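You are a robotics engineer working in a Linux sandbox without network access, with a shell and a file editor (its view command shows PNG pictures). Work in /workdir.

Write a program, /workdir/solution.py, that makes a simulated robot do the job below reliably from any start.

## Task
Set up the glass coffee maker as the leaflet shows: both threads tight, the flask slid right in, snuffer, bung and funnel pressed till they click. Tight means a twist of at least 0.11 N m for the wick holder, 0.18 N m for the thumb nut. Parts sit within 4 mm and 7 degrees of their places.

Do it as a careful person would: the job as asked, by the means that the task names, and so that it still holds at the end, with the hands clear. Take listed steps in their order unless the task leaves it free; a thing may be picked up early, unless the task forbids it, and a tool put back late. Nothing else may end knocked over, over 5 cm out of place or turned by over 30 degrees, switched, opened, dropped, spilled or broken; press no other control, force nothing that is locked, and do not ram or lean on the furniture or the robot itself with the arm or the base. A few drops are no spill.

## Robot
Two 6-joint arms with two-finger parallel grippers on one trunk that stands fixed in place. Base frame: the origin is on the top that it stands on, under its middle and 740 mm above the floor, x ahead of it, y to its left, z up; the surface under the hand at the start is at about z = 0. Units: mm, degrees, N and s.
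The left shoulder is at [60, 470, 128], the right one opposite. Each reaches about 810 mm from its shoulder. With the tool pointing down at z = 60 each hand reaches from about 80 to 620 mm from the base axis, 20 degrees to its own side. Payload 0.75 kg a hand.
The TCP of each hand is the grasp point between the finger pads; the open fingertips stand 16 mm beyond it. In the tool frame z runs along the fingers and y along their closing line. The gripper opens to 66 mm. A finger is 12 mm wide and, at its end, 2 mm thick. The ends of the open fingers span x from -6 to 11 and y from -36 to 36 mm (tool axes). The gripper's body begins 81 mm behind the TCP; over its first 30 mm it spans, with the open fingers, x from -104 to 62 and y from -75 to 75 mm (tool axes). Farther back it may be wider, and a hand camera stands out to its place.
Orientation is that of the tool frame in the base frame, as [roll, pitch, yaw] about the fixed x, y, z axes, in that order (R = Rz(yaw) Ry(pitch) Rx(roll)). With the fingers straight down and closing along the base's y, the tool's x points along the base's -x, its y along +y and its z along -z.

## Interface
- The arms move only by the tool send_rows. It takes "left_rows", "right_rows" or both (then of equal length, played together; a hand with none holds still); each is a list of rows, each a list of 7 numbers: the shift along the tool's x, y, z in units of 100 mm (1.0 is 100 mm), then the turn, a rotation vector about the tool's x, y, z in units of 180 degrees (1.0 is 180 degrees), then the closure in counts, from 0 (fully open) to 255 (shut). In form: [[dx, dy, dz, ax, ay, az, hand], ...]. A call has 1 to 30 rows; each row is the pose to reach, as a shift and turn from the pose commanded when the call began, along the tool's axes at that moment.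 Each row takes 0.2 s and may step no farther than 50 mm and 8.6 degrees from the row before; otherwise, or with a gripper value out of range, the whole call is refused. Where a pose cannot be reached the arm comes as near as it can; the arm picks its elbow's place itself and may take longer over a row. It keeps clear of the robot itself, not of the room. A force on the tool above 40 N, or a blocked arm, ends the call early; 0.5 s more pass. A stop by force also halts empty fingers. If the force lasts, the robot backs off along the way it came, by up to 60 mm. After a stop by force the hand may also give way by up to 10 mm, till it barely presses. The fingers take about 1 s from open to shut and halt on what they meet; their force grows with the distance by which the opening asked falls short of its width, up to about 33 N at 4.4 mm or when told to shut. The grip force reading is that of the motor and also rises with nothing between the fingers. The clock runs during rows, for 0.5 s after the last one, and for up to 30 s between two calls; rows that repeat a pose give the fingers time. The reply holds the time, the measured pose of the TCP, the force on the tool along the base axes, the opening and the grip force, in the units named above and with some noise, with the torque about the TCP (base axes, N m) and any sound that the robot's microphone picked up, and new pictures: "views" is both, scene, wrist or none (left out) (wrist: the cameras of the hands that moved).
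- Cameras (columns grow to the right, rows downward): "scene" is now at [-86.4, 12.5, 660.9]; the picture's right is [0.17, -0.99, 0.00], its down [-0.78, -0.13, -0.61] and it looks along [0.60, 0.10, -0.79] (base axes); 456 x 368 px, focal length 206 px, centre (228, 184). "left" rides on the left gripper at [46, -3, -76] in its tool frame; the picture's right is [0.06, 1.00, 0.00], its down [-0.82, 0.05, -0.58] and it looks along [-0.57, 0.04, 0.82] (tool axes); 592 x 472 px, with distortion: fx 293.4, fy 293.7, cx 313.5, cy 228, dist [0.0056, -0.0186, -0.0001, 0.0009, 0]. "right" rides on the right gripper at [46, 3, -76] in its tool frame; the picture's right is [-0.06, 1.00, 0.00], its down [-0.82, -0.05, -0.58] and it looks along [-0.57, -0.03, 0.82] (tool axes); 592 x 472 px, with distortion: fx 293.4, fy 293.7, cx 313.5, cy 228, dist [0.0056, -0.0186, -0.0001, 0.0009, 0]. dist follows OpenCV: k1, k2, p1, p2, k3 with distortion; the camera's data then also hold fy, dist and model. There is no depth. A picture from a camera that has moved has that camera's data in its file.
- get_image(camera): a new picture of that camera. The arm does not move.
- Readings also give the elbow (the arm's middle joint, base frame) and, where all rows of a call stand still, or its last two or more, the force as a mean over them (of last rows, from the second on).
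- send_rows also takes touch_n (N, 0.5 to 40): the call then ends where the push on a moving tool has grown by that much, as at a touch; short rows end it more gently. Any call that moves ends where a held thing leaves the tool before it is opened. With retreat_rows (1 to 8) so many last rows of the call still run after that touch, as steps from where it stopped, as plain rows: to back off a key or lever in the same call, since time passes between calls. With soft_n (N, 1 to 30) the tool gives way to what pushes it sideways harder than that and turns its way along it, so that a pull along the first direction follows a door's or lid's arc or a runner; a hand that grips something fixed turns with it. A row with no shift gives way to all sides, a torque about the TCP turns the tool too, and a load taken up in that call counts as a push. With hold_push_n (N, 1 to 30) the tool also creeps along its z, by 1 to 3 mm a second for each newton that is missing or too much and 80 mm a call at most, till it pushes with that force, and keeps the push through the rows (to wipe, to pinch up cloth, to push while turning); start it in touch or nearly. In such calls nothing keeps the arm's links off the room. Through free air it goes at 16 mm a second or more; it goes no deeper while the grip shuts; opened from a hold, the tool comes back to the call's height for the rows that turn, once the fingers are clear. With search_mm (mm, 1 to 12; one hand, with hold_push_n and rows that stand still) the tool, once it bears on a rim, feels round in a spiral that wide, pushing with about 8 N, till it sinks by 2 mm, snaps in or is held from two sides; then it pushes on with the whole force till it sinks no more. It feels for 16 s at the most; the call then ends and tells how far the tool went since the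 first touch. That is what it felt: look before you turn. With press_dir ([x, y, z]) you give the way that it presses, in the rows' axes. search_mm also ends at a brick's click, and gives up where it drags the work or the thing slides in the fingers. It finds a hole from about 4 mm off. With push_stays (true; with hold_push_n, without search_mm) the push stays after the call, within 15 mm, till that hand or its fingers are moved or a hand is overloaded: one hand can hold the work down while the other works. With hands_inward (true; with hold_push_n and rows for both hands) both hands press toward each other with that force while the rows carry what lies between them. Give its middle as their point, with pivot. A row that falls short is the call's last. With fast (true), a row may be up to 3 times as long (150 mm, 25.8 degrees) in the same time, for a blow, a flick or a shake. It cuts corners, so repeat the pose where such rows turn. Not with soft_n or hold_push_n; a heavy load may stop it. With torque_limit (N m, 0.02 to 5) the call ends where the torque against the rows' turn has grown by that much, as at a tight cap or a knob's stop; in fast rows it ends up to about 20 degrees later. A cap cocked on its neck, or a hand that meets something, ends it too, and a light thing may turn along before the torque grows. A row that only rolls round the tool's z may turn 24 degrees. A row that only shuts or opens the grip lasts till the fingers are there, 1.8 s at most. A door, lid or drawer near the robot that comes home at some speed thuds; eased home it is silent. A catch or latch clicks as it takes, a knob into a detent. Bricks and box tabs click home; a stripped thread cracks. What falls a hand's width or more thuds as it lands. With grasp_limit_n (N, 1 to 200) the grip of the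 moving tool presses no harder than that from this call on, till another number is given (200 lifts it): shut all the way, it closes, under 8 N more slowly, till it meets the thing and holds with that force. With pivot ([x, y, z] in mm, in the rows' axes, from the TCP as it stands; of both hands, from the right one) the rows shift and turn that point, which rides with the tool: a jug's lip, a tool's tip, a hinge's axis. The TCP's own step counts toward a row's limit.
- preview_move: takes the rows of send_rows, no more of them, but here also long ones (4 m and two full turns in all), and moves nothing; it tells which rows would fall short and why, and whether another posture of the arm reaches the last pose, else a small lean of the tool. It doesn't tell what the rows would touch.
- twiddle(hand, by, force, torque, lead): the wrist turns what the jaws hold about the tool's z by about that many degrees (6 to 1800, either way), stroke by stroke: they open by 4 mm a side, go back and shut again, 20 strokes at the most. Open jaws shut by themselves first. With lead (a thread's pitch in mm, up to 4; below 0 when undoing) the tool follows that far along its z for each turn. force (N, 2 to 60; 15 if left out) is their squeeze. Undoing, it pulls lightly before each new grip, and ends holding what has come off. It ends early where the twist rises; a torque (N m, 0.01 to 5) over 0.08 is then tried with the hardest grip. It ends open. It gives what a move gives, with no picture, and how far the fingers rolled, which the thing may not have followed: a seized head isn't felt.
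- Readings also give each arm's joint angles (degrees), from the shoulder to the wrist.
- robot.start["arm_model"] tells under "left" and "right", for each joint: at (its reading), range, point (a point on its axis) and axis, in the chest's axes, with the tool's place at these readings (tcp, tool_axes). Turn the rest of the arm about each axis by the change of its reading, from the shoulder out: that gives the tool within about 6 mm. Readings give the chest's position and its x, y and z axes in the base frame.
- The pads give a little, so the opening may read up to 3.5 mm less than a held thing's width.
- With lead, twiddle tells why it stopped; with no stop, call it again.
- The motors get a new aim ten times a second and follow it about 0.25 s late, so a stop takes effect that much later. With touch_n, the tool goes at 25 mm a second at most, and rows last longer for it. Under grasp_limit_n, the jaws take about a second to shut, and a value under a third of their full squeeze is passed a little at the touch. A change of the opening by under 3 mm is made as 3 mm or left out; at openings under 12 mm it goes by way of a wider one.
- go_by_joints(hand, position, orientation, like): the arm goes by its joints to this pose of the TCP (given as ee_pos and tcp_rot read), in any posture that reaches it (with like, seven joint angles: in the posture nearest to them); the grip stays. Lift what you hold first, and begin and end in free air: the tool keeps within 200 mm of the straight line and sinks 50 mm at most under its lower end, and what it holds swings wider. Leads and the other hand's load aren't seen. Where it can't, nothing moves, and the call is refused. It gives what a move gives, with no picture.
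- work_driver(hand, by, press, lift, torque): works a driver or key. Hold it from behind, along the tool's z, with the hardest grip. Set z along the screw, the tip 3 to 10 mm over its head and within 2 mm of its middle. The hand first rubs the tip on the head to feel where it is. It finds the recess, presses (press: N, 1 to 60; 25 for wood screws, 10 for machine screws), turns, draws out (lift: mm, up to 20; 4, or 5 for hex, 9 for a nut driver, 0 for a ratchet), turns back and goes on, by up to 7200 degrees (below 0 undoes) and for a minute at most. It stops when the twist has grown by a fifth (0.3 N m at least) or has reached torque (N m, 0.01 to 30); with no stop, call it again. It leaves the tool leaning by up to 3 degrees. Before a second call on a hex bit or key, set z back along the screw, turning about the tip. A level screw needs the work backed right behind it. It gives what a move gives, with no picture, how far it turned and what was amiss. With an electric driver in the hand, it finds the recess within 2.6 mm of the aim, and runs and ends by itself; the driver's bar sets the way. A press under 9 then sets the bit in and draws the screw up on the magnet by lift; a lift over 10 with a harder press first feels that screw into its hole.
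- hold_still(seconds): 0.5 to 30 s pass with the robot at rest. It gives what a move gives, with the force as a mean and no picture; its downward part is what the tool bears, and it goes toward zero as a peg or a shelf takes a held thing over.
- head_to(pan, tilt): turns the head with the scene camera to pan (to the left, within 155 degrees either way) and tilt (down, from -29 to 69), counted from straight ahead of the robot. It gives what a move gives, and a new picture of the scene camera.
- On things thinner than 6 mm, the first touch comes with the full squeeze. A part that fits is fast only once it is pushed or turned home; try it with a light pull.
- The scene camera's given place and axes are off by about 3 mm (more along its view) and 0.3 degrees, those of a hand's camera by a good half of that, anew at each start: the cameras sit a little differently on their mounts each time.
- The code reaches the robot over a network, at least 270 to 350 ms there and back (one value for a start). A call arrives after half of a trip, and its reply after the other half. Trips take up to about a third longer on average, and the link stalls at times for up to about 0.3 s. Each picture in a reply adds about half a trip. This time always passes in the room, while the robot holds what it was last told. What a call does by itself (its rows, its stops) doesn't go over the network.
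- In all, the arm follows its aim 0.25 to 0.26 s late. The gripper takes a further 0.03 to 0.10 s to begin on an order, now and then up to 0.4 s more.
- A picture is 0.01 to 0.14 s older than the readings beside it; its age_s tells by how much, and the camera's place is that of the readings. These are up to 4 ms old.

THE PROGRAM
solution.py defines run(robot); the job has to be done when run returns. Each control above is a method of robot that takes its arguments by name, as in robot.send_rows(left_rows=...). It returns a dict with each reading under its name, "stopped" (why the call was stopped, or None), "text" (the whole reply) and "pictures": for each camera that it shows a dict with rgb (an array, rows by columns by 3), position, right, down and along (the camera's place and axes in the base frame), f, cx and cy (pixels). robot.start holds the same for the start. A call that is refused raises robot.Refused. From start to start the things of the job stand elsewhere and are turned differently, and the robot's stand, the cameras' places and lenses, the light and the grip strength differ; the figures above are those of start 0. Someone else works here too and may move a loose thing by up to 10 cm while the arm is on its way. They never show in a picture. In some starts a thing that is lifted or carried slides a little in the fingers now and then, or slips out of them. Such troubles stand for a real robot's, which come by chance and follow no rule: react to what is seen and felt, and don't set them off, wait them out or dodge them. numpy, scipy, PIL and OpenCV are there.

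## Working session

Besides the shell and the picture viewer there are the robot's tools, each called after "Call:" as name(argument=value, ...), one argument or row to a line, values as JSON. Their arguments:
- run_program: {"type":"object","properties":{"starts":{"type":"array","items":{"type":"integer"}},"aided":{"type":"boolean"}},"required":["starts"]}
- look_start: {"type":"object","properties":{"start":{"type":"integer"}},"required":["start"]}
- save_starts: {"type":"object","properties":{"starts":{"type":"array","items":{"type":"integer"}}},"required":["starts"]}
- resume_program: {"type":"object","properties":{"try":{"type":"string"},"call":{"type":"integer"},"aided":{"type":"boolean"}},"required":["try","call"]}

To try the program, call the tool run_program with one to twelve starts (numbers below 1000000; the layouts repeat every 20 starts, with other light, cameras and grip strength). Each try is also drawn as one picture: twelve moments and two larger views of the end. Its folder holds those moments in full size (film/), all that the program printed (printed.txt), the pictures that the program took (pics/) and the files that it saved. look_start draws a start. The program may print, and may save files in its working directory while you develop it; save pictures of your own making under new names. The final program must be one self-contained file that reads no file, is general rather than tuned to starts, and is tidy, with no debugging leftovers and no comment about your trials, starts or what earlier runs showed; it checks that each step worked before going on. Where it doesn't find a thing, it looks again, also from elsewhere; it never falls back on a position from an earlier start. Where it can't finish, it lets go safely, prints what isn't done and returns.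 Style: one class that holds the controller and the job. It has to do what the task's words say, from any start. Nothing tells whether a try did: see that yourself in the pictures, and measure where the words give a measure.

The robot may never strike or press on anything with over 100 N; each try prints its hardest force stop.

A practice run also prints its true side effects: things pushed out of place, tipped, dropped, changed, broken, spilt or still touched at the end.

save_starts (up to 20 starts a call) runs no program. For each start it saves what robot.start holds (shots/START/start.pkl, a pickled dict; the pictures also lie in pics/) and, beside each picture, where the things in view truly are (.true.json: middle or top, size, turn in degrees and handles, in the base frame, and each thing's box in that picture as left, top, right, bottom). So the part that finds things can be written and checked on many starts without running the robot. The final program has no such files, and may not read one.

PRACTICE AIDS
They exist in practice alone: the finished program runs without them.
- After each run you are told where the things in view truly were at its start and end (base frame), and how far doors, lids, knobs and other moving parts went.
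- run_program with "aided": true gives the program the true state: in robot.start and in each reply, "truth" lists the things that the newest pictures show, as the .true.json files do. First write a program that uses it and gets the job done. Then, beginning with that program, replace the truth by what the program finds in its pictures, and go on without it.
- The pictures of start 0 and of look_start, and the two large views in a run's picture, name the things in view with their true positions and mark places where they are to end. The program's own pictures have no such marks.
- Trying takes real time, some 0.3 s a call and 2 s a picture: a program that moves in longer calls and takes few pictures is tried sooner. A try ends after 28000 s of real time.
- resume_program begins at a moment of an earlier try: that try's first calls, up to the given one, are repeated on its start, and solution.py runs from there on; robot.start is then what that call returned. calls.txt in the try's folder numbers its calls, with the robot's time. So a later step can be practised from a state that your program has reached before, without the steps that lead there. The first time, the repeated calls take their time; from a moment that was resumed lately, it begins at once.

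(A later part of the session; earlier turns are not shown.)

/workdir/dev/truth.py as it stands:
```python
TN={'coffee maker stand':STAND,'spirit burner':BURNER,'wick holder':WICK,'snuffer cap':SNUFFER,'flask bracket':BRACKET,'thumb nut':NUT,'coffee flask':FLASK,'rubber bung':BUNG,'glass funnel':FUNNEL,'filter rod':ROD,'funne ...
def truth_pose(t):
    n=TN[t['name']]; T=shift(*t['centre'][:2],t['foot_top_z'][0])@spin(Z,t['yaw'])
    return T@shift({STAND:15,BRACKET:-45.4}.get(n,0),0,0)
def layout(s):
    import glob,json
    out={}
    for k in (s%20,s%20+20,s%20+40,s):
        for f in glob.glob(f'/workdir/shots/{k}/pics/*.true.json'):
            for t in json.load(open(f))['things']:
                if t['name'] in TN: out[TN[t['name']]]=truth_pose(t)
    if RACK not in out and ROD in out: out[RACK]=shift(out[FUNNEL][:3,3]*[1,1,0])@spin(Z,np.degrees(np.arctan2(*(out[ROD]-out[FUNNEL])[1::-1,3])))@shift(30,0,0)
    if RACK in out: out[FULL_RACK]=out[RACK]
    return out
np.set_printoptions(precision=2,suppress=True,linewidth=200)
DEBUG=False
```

Call:
run_program(
  starts=[20,24,27,29,33,37,38,35],
  aided=true,
)

```text
start 20: the program ran to its end; ended at 1949 s after 852 calls; force stops 0; side effects: none; picture: runs/054_start20/film.png
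truly, at the start (base frame, mm): coffee maker stand middle [453.0, 55.0, 104.0], turned 81.0 degrees; spirit burner middle [502.0, -86.0, 18.0], turned 71.0 degrees; flask bracket middle [481.0, -243.0, 10.0], turned 75.0 degrees; coffee flask middle [527.0, 266.0, 63.0], turned 58.0 degrees; filter rod middle [384.0, 361.0, 75.0], turned 69.0 degrees; funnel lid middle [590.0, 402.0, 17.0], turned 74.0 degrees; wick holder middle [579.0, -5.0, 14.0], turned 120.0 degrees; snuffer cap middle [588.0, -217.0, 9.0], turned 84.0 degrees; thumb nut middle [452.0, -352.0, 12.0], turned 68.0 degrees; rubber bung middle [569.0, 77.0, 12.0], turned 67.0 degrees; glass funnel middle [355.0, 286.0, 127.0], turned 69.0 degrees; leaflet middle [174.0, -92.0, 133.0], turned 92.0 degrees; funnel holder middle [362.0, 315.0, 65.0], turned 69.0 degrees
truly, at the end (base frame, mm): coffee maker stand middle [452.0, 54.0, 104.0], turned 81.0 degrees; spirit burner middle [454.0, 68.0, 24.0], turned 113.0 degrees; flask bracket middle [450.0, 43.0, 184.0], turned 81.0 degrees; coffee flask middle [454.0, 64.0, 135.0], turned 60.0 degrees; filter rod middle [454.0, 73.0, 245.0], turned 73.0 degrees; funnel lid middle [456.0, 77.0, 324.0], turned -19.0 degrees; wick holder middle [454.0, 68.0, 50.0], turned -179.0 degrees; snuffer cap middle [454.0, 68.0, 60.0], turned 44.0 degrees; thumb nut middle [443.0, -3.0, 213.0], turned -21.0 degrees; rubber bung middle [455.0, 69.0, 197.0], turned 161.0 degrees; glass funnel middle [455.0, 69.0, 205.0], turned 27.0 degrees; funnel holder middle [363.0, 314.0, 65.0], turned 69.0 degrees
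drops ['snuf', 'thum', 'bung', 'funn', 'filt', 'lid']
burn@45 wick@111 [204] install (snuffer): the snuffer slipped out of the fingers
snuf@187 [351] bring_near (bung): the bung slipped out of the fingers
brac@358 [439] install (thumb nut): the thumb nut slipped out of the fingers
thum@421 flas@524 bung@570 [626] install (funnel): the funnel slipped out of the fingers
funn@613 [713] install (filter rod): the filter rod slipped out of the fingers
filt@700 [800] install (lid): the lid slipped out of the fingers
lid@783 The coffee maker is set up.
end t1948 wall 1859 cpu 429

start 24: the program ran to its end; ended at 1702 s after 703 calls; force stops 0; side effects: none; picture: runs/054_start24/film.png
truly, at the start (base frame, mm): coffee maker stand middle [412.0, 68.0, 104.0], turned 62.0 degrees; spirit burner middle [567.0, -149.0, 18.0], turned 89.0 degrees; flask bracket middle [436.0, -238.0, 10.0], turned 120.0 degrees; coffee flask middle [514.0, 257.0, 63.0], turned 84.0 degrees; filter rod middle [343.0, 386.0, 75.0], turned 125.0 degrees; funnel lid middle [530.0, 401.0, 17.0], turned 78.0 degrees; wick holder middle [582.0, -57.0, 14.0], turned 112.0 degrees; snuffer cap middle [577.0, -209.0, 9.0], turned 105.0 degrees; thumb nut middle [442.0, -370.0, 12.0], turned 84.0 degrees; rubber bung middle [586.0, 172.0, 12.0], turned 92.0 degrees; glass funnel middle [389.0, 320.0, 127.0], turned 125.0 degrees; leaflet middle [194.0, 19.0, 133.0], turned 87.0 degrees; funnel holder middle [369.0, 342.0, 65.0], turned 125.0 degrees
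truly, at the end (base frame, mm): coffee maker stand middle [412.0, 67.0, 104.0], turned 62.0 degrees; spirit burner middle [419.0, 80.0, 24.0], turned 160.0 degrees; flask bracket middle [407.0, 58.0, 184.0], turned 62.0 degrees; coffee flask middle [417.0, 77.0, 135.0], turned 98.0 degrees; filter rod middle [420.0, 85.0, 245.0], turned 125.0 degrees; funnel lid middle [422.0, 89.0, 323.0], turned 101.0 degrees; wick holder middle [419.0, 80.0, 50.0], turned 134.0 degrees; thumb nut middle [385.0, 17.0, 213.0], turned 27.0 degrees; rubber bung middle [419.0, 81.0, 197.0], turned 23.0 degrees; glass funnel middle [419.0, 82.0, 205.0], turned 74.0 degrees; funnel holder middle [368.0, 342.0, 65.0], turned 125.0 degrees
drops ['snuf', 'bung', 'filt', 'lid']
[14] install (burner): the burner is not where it was
burn@11 wick@79 [178] install (snuffer): the snuffer does not come into line
snuf@119 brac@317 thum@371 flas@413 bung@464 funn@507 [597] install (filter rod): the filter rod slipped out of the fingers
filt@583 lid@664 The coffee maker is set up.
end t1702 wall 1725 cpu 397

start 27: the program ran to its end; ended at 1755 s after 737 calls; force stops 0; side effects: none; picture: runs/054_start27/film.png
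truly, at the start (base frame, mm): coffee maker stand middle [148.0, 30.0, 104.0], turned 95.0 degrees; spirit burner middle [302.0, -220.0, 18.0], turned 62.0 degrees; flask bracket middle [96.0, -297.0, 10.0], turned 108.0 degrees; coffee flask middle [292.0, 222.0, 63.0], turned 105.0 degrees; filter rod middle [103.0, 282.0, 75.0], turned 120.0 degrees; funnel lid middle [291.0, 359.0, 17.0], turned 95.0 degrees; wick holder middle [372.0, 19.0, 14.0], turned 65.0 degrees; snuffer cap middle [387.0, -232.0, 9.0], turned 76.0 degrees; thumb nut middle [307.0, -339.0, 12.0], turned 99.0 degrees; rubber bung middle [308.0, 27.0, 12.0], turned 69.0 degrees; glass funnel middle [142.0, 212.0, 127.0], turned 120.0 degrees; funnel holder middle [124.0, 236.0, 65.0], turned 120.0 degrees
truly, at the end (base frame, mm): coffee maker stand middle [148.0, 29.0, 104.0], turned 95.0 degrees; spirit burner middle [147.0, 45.0, 24.0], turned 148.0 degrees; flask bracket middle [150.0, 18.0, 184.0], turned 95.0 degrees; coffee flask middle [148.0, 40.0, 135.0], turned 48.0 degrees; filter rod middle [147.0, 49.0, 245.0], turned -157.0 degrees; funnel lid middle [148.0, 53.0, 323.0], turned 171.0 degrees; wick holder middle [147.0, 45.0, 50.0], turned 87.0 degrees; snuffer cap middle [147.0, 45.0, 60.0], turned -104.0 degrees; thumb nut middle [153.0, -27.0, 213.0], turned 85.0 degrees; rubber bung middle [148.0, 45.0, 197.0], turned -29.0 degrees; glass funnel middle [148.0, 45.0, 205.0], turned 35.0 degrees
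drops ['wick', 'snuf', 'brac', 'bung', 'funn', 'lid']
burn@11 [58] install (wick holder): the wick holder is not where it was
[78] install (wick holder): the wick holder slipped out of the fingers
wick@53 [149] install (snuffer): the snuffer slipped out of the fingers
snuf@131 [219] install (bracket): the bracket slipped out of the fingers
brac@203 thum@306 flas@349 [424] install (bung): the bung slipped out of the fingers
bung@405 [521] install (funnel): the funnel slipped out of the fingers
funn@506 filt@601 [684] install (lid): the lid slipped out of the fingers
lid@667 The coffee maker is set up.
end t1754 wall 1705 cpu 350

start 29: the program ran to its end; ended at 2464 s after 1157 calls; force stops 0; side effects: none; picture: runs/054_start29/film.png
truly, at the start (base frame, mm): coffee maker stand middle [201.0, -10.0, 104.0], turned 83.0 degrees; spirit burner middle [309.0, -216.0, 18.0], turned 76.0 degrees; flask bracket middle [193.0, -228.0, 10.0], turned 71.0 degrees; coffee flask middle [231.0, 193.0, 63.0], turned 110.0 degrees; filter rod middle [34.0, 308.0, 75.0], turned 109.0 degrees; funnel lid middle [360.0, 212.0, 17.0], turned 86.0 degrees; wick holder middle [346.0, -16.0, 14.0], turned 82.0 degrees; snuffer cap middle [369.0, -272.0, 9.0], turned 96.0 degrees; thumb nut middle [175.0, -351.0, 12.0], turned 92.0 degrees; rubber bung middle [341.0, 62.0, 12.0], turned 70.0 degrees; glass funnel middle [60.0, 233.0, 127.0], turned 109.0 degrees; funnel holder middle [46.0, 260.0, 65.0], turned 109.0 degrees
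truly, at the end (base frame, mm): coffee maker stand middle [201.0, -11.0, 104.0], turned 83.0 degrees; spirit burner middle [203.0, 4.0, 24.0], turned 169.0 degrees; flask bracket middle [200.0, -22.0, 184.0], turned 83.0 degrees; coffee flask middle [202.0, 1.0, 135.0], turned 73.0 degrees; filter rod middle [202.0, 9.0, 245.0], turned -127.0 degrees; funnel lid middle [205.0, 13.0, 324.0], turned -33.0 degrees; wick holder middle [203.0, 4.0, 50.0], turned -5.0 degrees; thumb nut middle [194.0, -68.0, 213.0], turned 176.0 degrees; rubber bung middle [202.0, 5.0, 197.0], turned 87.0 degrees; glass funnel middle [203.0, 5.0, 205.0], turned -137.0 degrees
drops ['snuf', 'bung', 'funn']
burn@11 wick@52 [112] install (snuffer): the snuffer slipped out of the fingers
[299] install (snuffer): the snuffer does not go in
[403] install (snuffer): the snuffer does not go in
[510] install (snuffer): the snuffer does not go in
[645] install (snuffer): the snuffer does not go in
snuf@96 brac@737 thum@787 flas@828 bung@885 [944] install (funnel): the funnel slipped out of the fingers
[963] install (funnel): the fingers missed the funnel
funn@930 filt@1050 push_in@1106 lid@1116 The coffee maker is set up.
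end t2464 wall 2329 cpu 504

start 33: the program ran to its end; ended at 521 s after 119 calls; force stops 0; side effects: none; picture: runs/054_start33/film.png
truly, at the start (base frame, mm): coffee maker stand middle [145.0, 32.0, 104.0], turned 71.0 degrees; spirit burner middle [251.0, -133.0, 18.0], turned 102.0 degrees; flask bracket middle [239.0, -300.0, 10.0], turned 64.0 degrees; coffee flask middle [186.0, 222.0, 63.0], turned 79.0 degrees; filter rod middle [39.0, 309.0, 75.0], turned 78.0 degrees; funnel lid middle [305.0, 333.0, 17.0], turned 93.0 degrees; wick holder middle [361.0, -90.0, 14.0], turned 128.0 degrees; snuffer cap middle [346.0, -184.0, 9.0], turned 110.0 degrees; thumb nut middle [186.0, -432.0, 12.0], turned 98.0 degrees; rubber bung middle [281.0, 133.0, 12.0], turned 72.0 degrees; glass funnel middle [22.0, 231.0, 127.0], turned 78.0 degrees
truly, at the end (base frame, mm): coffee maker stand middle [145.0, 32.0, 104.0], turned 71.0 degrees; spirit burner middle [174.0, 41.0, 30.0], turned 132.0 degrees; flask bracket middle [239.0, -300.0, 10.0], turned 64.0 degrees; coffee flask middle [186.0, 222.0, 63.0], turned 79.0 degrees; filter rod middle [39.0, 309.0, 75.0], turned 78.0 degrees; funnel lid middle [305.0, 333.0, 17.0], turned 93.0 degrees; wick holder middle [361.0, -90.0, 14.0], turned 128.0 degrees; snuffer cap middle [346.0, -184.0, 9.0], turned 110.0 degrees; thumb nut middle [186.0, -432.0, 12.0], turned 98.0 degrees; rubber bung middle [281.0, 133.0, 12.0], turned 72.0 degrees; glass funnel middle [22.0, 231.0, 127.0], turned 78.0 degrees
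drops ['burn', 'wick', 'snuf', 'bung', 'funn']
[25] install (burner): the burner slipped out of the fingers
[36] install (burner): no clear way for the left arm
[41] install (burner): no clear way for the left arm
[48] install (burner): no clear way for the left arm
[57] install (burner): no clear way for the left arm
[64] install (burner): no clear way for the left arm
[73] install (burner): no clear way for the left arm
[81] install (burner): no clear way for the left arm
[91] install (burner): no clear way for the left arm
[99] install (burner): no clear way for the left arm
[111] install (burner): no clear way for the left arm
[118] install (burner): no clear way for the left arm
burn@11 Not done: install (burner), install (wick holder), screw (wick holder), install (snuffer), bring_near (thumb nut), bring_near (bung), bring_near (lid), install (bracket), install (thumb nut), screw (thumb nut), install (flask), push_in (flask), install (bung), install (funnel), install (filter rod), install (lid)
end t521 wall 671 cpu 199

start 37: the program ran to its end; ended at 1495 s after 671 calls; force stops 0; side effects: none; picture: runs/054_start37/film.png
truly, at the start (base frame, mm): coffee maker stand middle [205.0, -12.0, 104.0], turned -130.0 degrees; spirit burner middle [-26.0, 125.0, 18.0], turned -89.0 degrees; flask bracket middle [151.0, 172.0, 10.0], turned -62.0 degrees; coffee flask middle [112.0, -210.0, 63.0], turned -106.0 degrees; filter rod middle [278.0, -371.0, 75.0], turned -123.0 degrees; funnel lid middle [9.0, -322.0, 17.0], turned -107.0 degrees; wick holder middle [44.0, 101.0, 14.0], turned -114.0 degrees; snuffer cap middle [15.0, 208.0, 9.0], turned -71.0 degrees; thumb nut middle [110.0, 301.0, 12.0], turned -63.0 degrees;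 rubber bung middle [49.0, -94.0, 12.0], turned -108.0 degrees; glass funnel middle [321.0, -304.0, 127.0], turned -123.0 degrees; funnel holder middle [308.0, -331.0, 65.0], turned -123.0 degrees; leaflet middle [499.0, 55.0, 133.0], turned -98.0 degrees
truly, at the end (base frame, mm): coffee maker stand middle [207.0, -9.0, 104.0], turned -130.0 degrees; spirit burner middle [197.0, -22.0, 24.0], turned -20.0 degrees; flask bracket middle [214.0, -1.0, 184.0], turned -130.0 degrees; coffee flask middle [200.0, -19.0, 135.0], turned -114.0 degrees; filter rod middle [196.0, -25.0, 245.0], turned -19.0 degrees; funnel lid middle [192.0, -28.0, 323.0], turned 44.0 degrees; thumb nut middle [244.0, 34.0, 213.0], turned 7.0 degrees; rubber bung middle [197.0, -22.0, 197.0], turned -154.0 degrees; glass funnel middle [197.0, -22.0, 205.0], turned -35.0 degrees; funnel holder middle [308.0, -332.0, 65.0], turned -123.0 degrees
drops ['wick', 'snuf', 'brac', 'funn', 'lid']
burn@11 [71] install (wick holder): the wick holder slipped out of the fingers
wick@55 snuf@195 [257] install (bracket): the bracket slipped out of the fingers
brac@239 thum@314 flas@349 bung@403 [463] install (funnel): the funnel slipped out of the fingers
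funn@448 filt@543 [620] install (lid): the lid slipped out of the fingers
lid@604 The coffee maker is set up.
end t1495 wall 1489 cpu 302

start 38: the program ran to its end; ended at 2154 s after 949 calls; force stops 0; side effects: none; picture: runs/054_start38/film.png
truly, at the start (base frame, mm): coffee maker stand middle [166.0, -20.0, 104.0], turned 110.0 degrees; spirit burner middle [371.0, -196.0, 18.0], turned 89.0 degrees; flask bracket middle [194.0, -303.0, 10.0], turned 107.0 degrees; coffee flask middle [345.0, 201.0, 63.0], turned 105.0 degrees; filter rod middle [97.0, 255.0, 75.0], turned 59.0 degrees; funnel lid middle [300.0, 319.0, 17.0], turned 119.0 degrees; wick holder middle [303.0, -113.0, 14.0], turned 99.0 degrees; snuffer cap middle [354.0, -319.0, 9.0], turned 117.0 degrees; thumb nut middle [233.0, -414.0, 12.0], turned 126.0 degrees; rubber bung middle [317.0, 12.0, 12.0], turned 65.0 degrees; glass funnel middle [56.0, 186.0, 127.0], turned 59.0 degrees
truly, at the end (base frame, mm): coffee maker stand middle [166.0, -20.0, 104.0], turned 110.0 degrees; spirit burner middle [161.0, -6.0, 24.0], turned -162.0 degrees; flask bracket middle [170.0, -31.0, 184.0], turned 110.0 degrees; coffee flask middle [163.0, -10.0, 135.0], turned 3.0 degrees; filter rod middle [161.0, -2.0, 245.0], turned -166.0 degrees; funnel lid middle [159.0, 2.0, 323.0], turned -61.0 degrees; wick holder middle [161.0, -6.0, 50.0], turned 147.0 degrees; thumb nut middle [186.0, -74.0, 213.0], turned 92.0 degrees; rubber bung middle [162.0, -6.0, 197.0], turned -102.0 degrees; glass funnel middle [162.0, -5.0, 205.0], turned 80.0 degrees
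drops ['wick', 'snuf', 'thum', 'bung', 'filt', 'lid']
burn@11 [61] install (wick holder): the wick holder slipped out of the fingers
wick@47 [131] install (snuffer): the snuffer slipped out of the fingers
[265] install (snuffer): the snuffer and its place do not show together
[290] install (snuffer): the snuffer and its place do not show together
[333] install (snuffer): the snuffer does not come into line
[364] install (snuffer): the snuffer does not show between the fingers
[367] install (snuffer): the snuffer does not show between the fingers
[369] install (snuffer): the snuffer does not show between the fingers
snuf@109 brac@446 [516] install (thumb nut): the thumb nut slipped out of the fingers
thum@499 flas@567 [640] install (bung): the bung slipped out of the fingers
bung@622 funn@724 [819] install (filter rod): the filter rod slipped out of the fingers
filt@805 [902] install (lid): the lid slipped out of the fingers
lid@885 The coffee maker is set up.
end t2154 wall 2110 cpu 471

start 35: the program ran to its end; ended at 1537 s after 744 calls; force stops 0; side effects: none; picture: runs/054_start35/film.png
truly, at the start (base frame, mm): coffee maker stand middle [125.0, -92.0, 104.0], turned 94.0 degrees; spirit burner middle [266.0, -264.0, 18.0], turned 73.0 degrees; flask bracket middle [126.0, -290.0, 10.0], turned 78.0 degrees; coffee flask middle [137.0, 58.0, 63.0], turned 94.0 degrees; filter rod middle [40.0, 259.0, 75.0], turned 101.0 degrees; funnel lid middle [250.0, 297.0, 17.0], turned 61.0 degrees; wick holder middle [273.0, -193.0, 14.0], turned 126.0 degrees; snuffer cap middle [286.0, -352.0, 9.0], turned 97.0 degrees; thumb nut middle [256.0, -441.0, 12.0], turned 123.0 degrees; rubber bung middle [295.0, -23.0, 12.0], turned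 127.0 degrees; glass funnel middle [56.0, 180.0, 127.0], turned 101.0 degrees
truly, at the end (base frame, mm): coffee maker stand middle [126.0, -94.0, 104.0], turned 93.0 degrees; spirit burner middle [126.0, -78.0, 24.0], turned 128.0 degrees; flask bracket middle [126.0, -290.0, 10.0], turned 78.0 degrees; coffee flask middle [137.0, 58.0, 63.0], turned 94.0 degrees; filter rod middle [40.0, 259.0, 75.0], turned 101.0 degrees; funnel lid middle [250.0, 297.0, 17.0], turned 61.0 degrees; wick holder middle [126.0, -78.0, 50.0], turned 54.0 degrees; snuffer cap middle [95.0, -102.0, 21.0], turned 18.0 degrees; thumb nut middle [256.0, -441.0, 12.0], turned 123.0 degrees; rubber bung middle [295.0, -23.0, 12.0], turned 127.0 degrees; glass funnel middle [56.0, 180.0, 127.0], turned 101.0 degrees
drops ['snuf', 'thum', 'bung', 'funn', 'filt']
[16] install (burner): the burner is not where it was
burn@12 wick@63 [125] install (snuffer): the snuffer slipped out of the fingers
[282] install (snuffer): the snuffer does not go in
[391] install (snuffer): the snuffer does not go in
[498] install (snuffer): the snuffer does not go in
[651] install (snuffer): the snuffer does not go in
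[720] install (snuffer): the snuffer is not home
[727] install (snuffer): no clear way for the left arm
[731] install (snuffer): no clear way for the left arm
[735] install (snuffer): no clear way for the left arm
[739] install (snuffer): no clear way for the left arm
[743] install (snuffer): no clear way for the left arm
[743] install (snuffer): no clear way for the left arm
snuf@108 Not done: install (snuffer), bring_near (thumb nut), bring_near (bung), bring_near (lid), install (bracket), install (thumb nut), screw (thumb nut), install (flask), push_in (flask), install (bung), install (funnel), install (filter rod), install (lid)
end t1536 wall 1676 cpu 363
```

```bash
cd /workdir && ls && wc -l src/*.py dev/harness.py dev/m*.py
```

```text
dev
lg
mk.sh
mkp.sh
old
pics
rs
runs
shots
sl
solution.py
src
start0
t11out
tab.py
   238 src/a_geometry.py
   181 src/b_shapes.py
   198 src/c_vision.py
   109 src/d_task.py
   443 src/e_world.py
   272 src/f_motion.py
    84 src/g_survey.py
   514 src/h_skills.py
     4 src/z_run.py
    77 dev/harness.py
     8 dev/m1.py
    12 dev/m2.py
    34 dev/m3.py
    17 dev/m4.py
   225 dev/mot0.py
  2416 total
```

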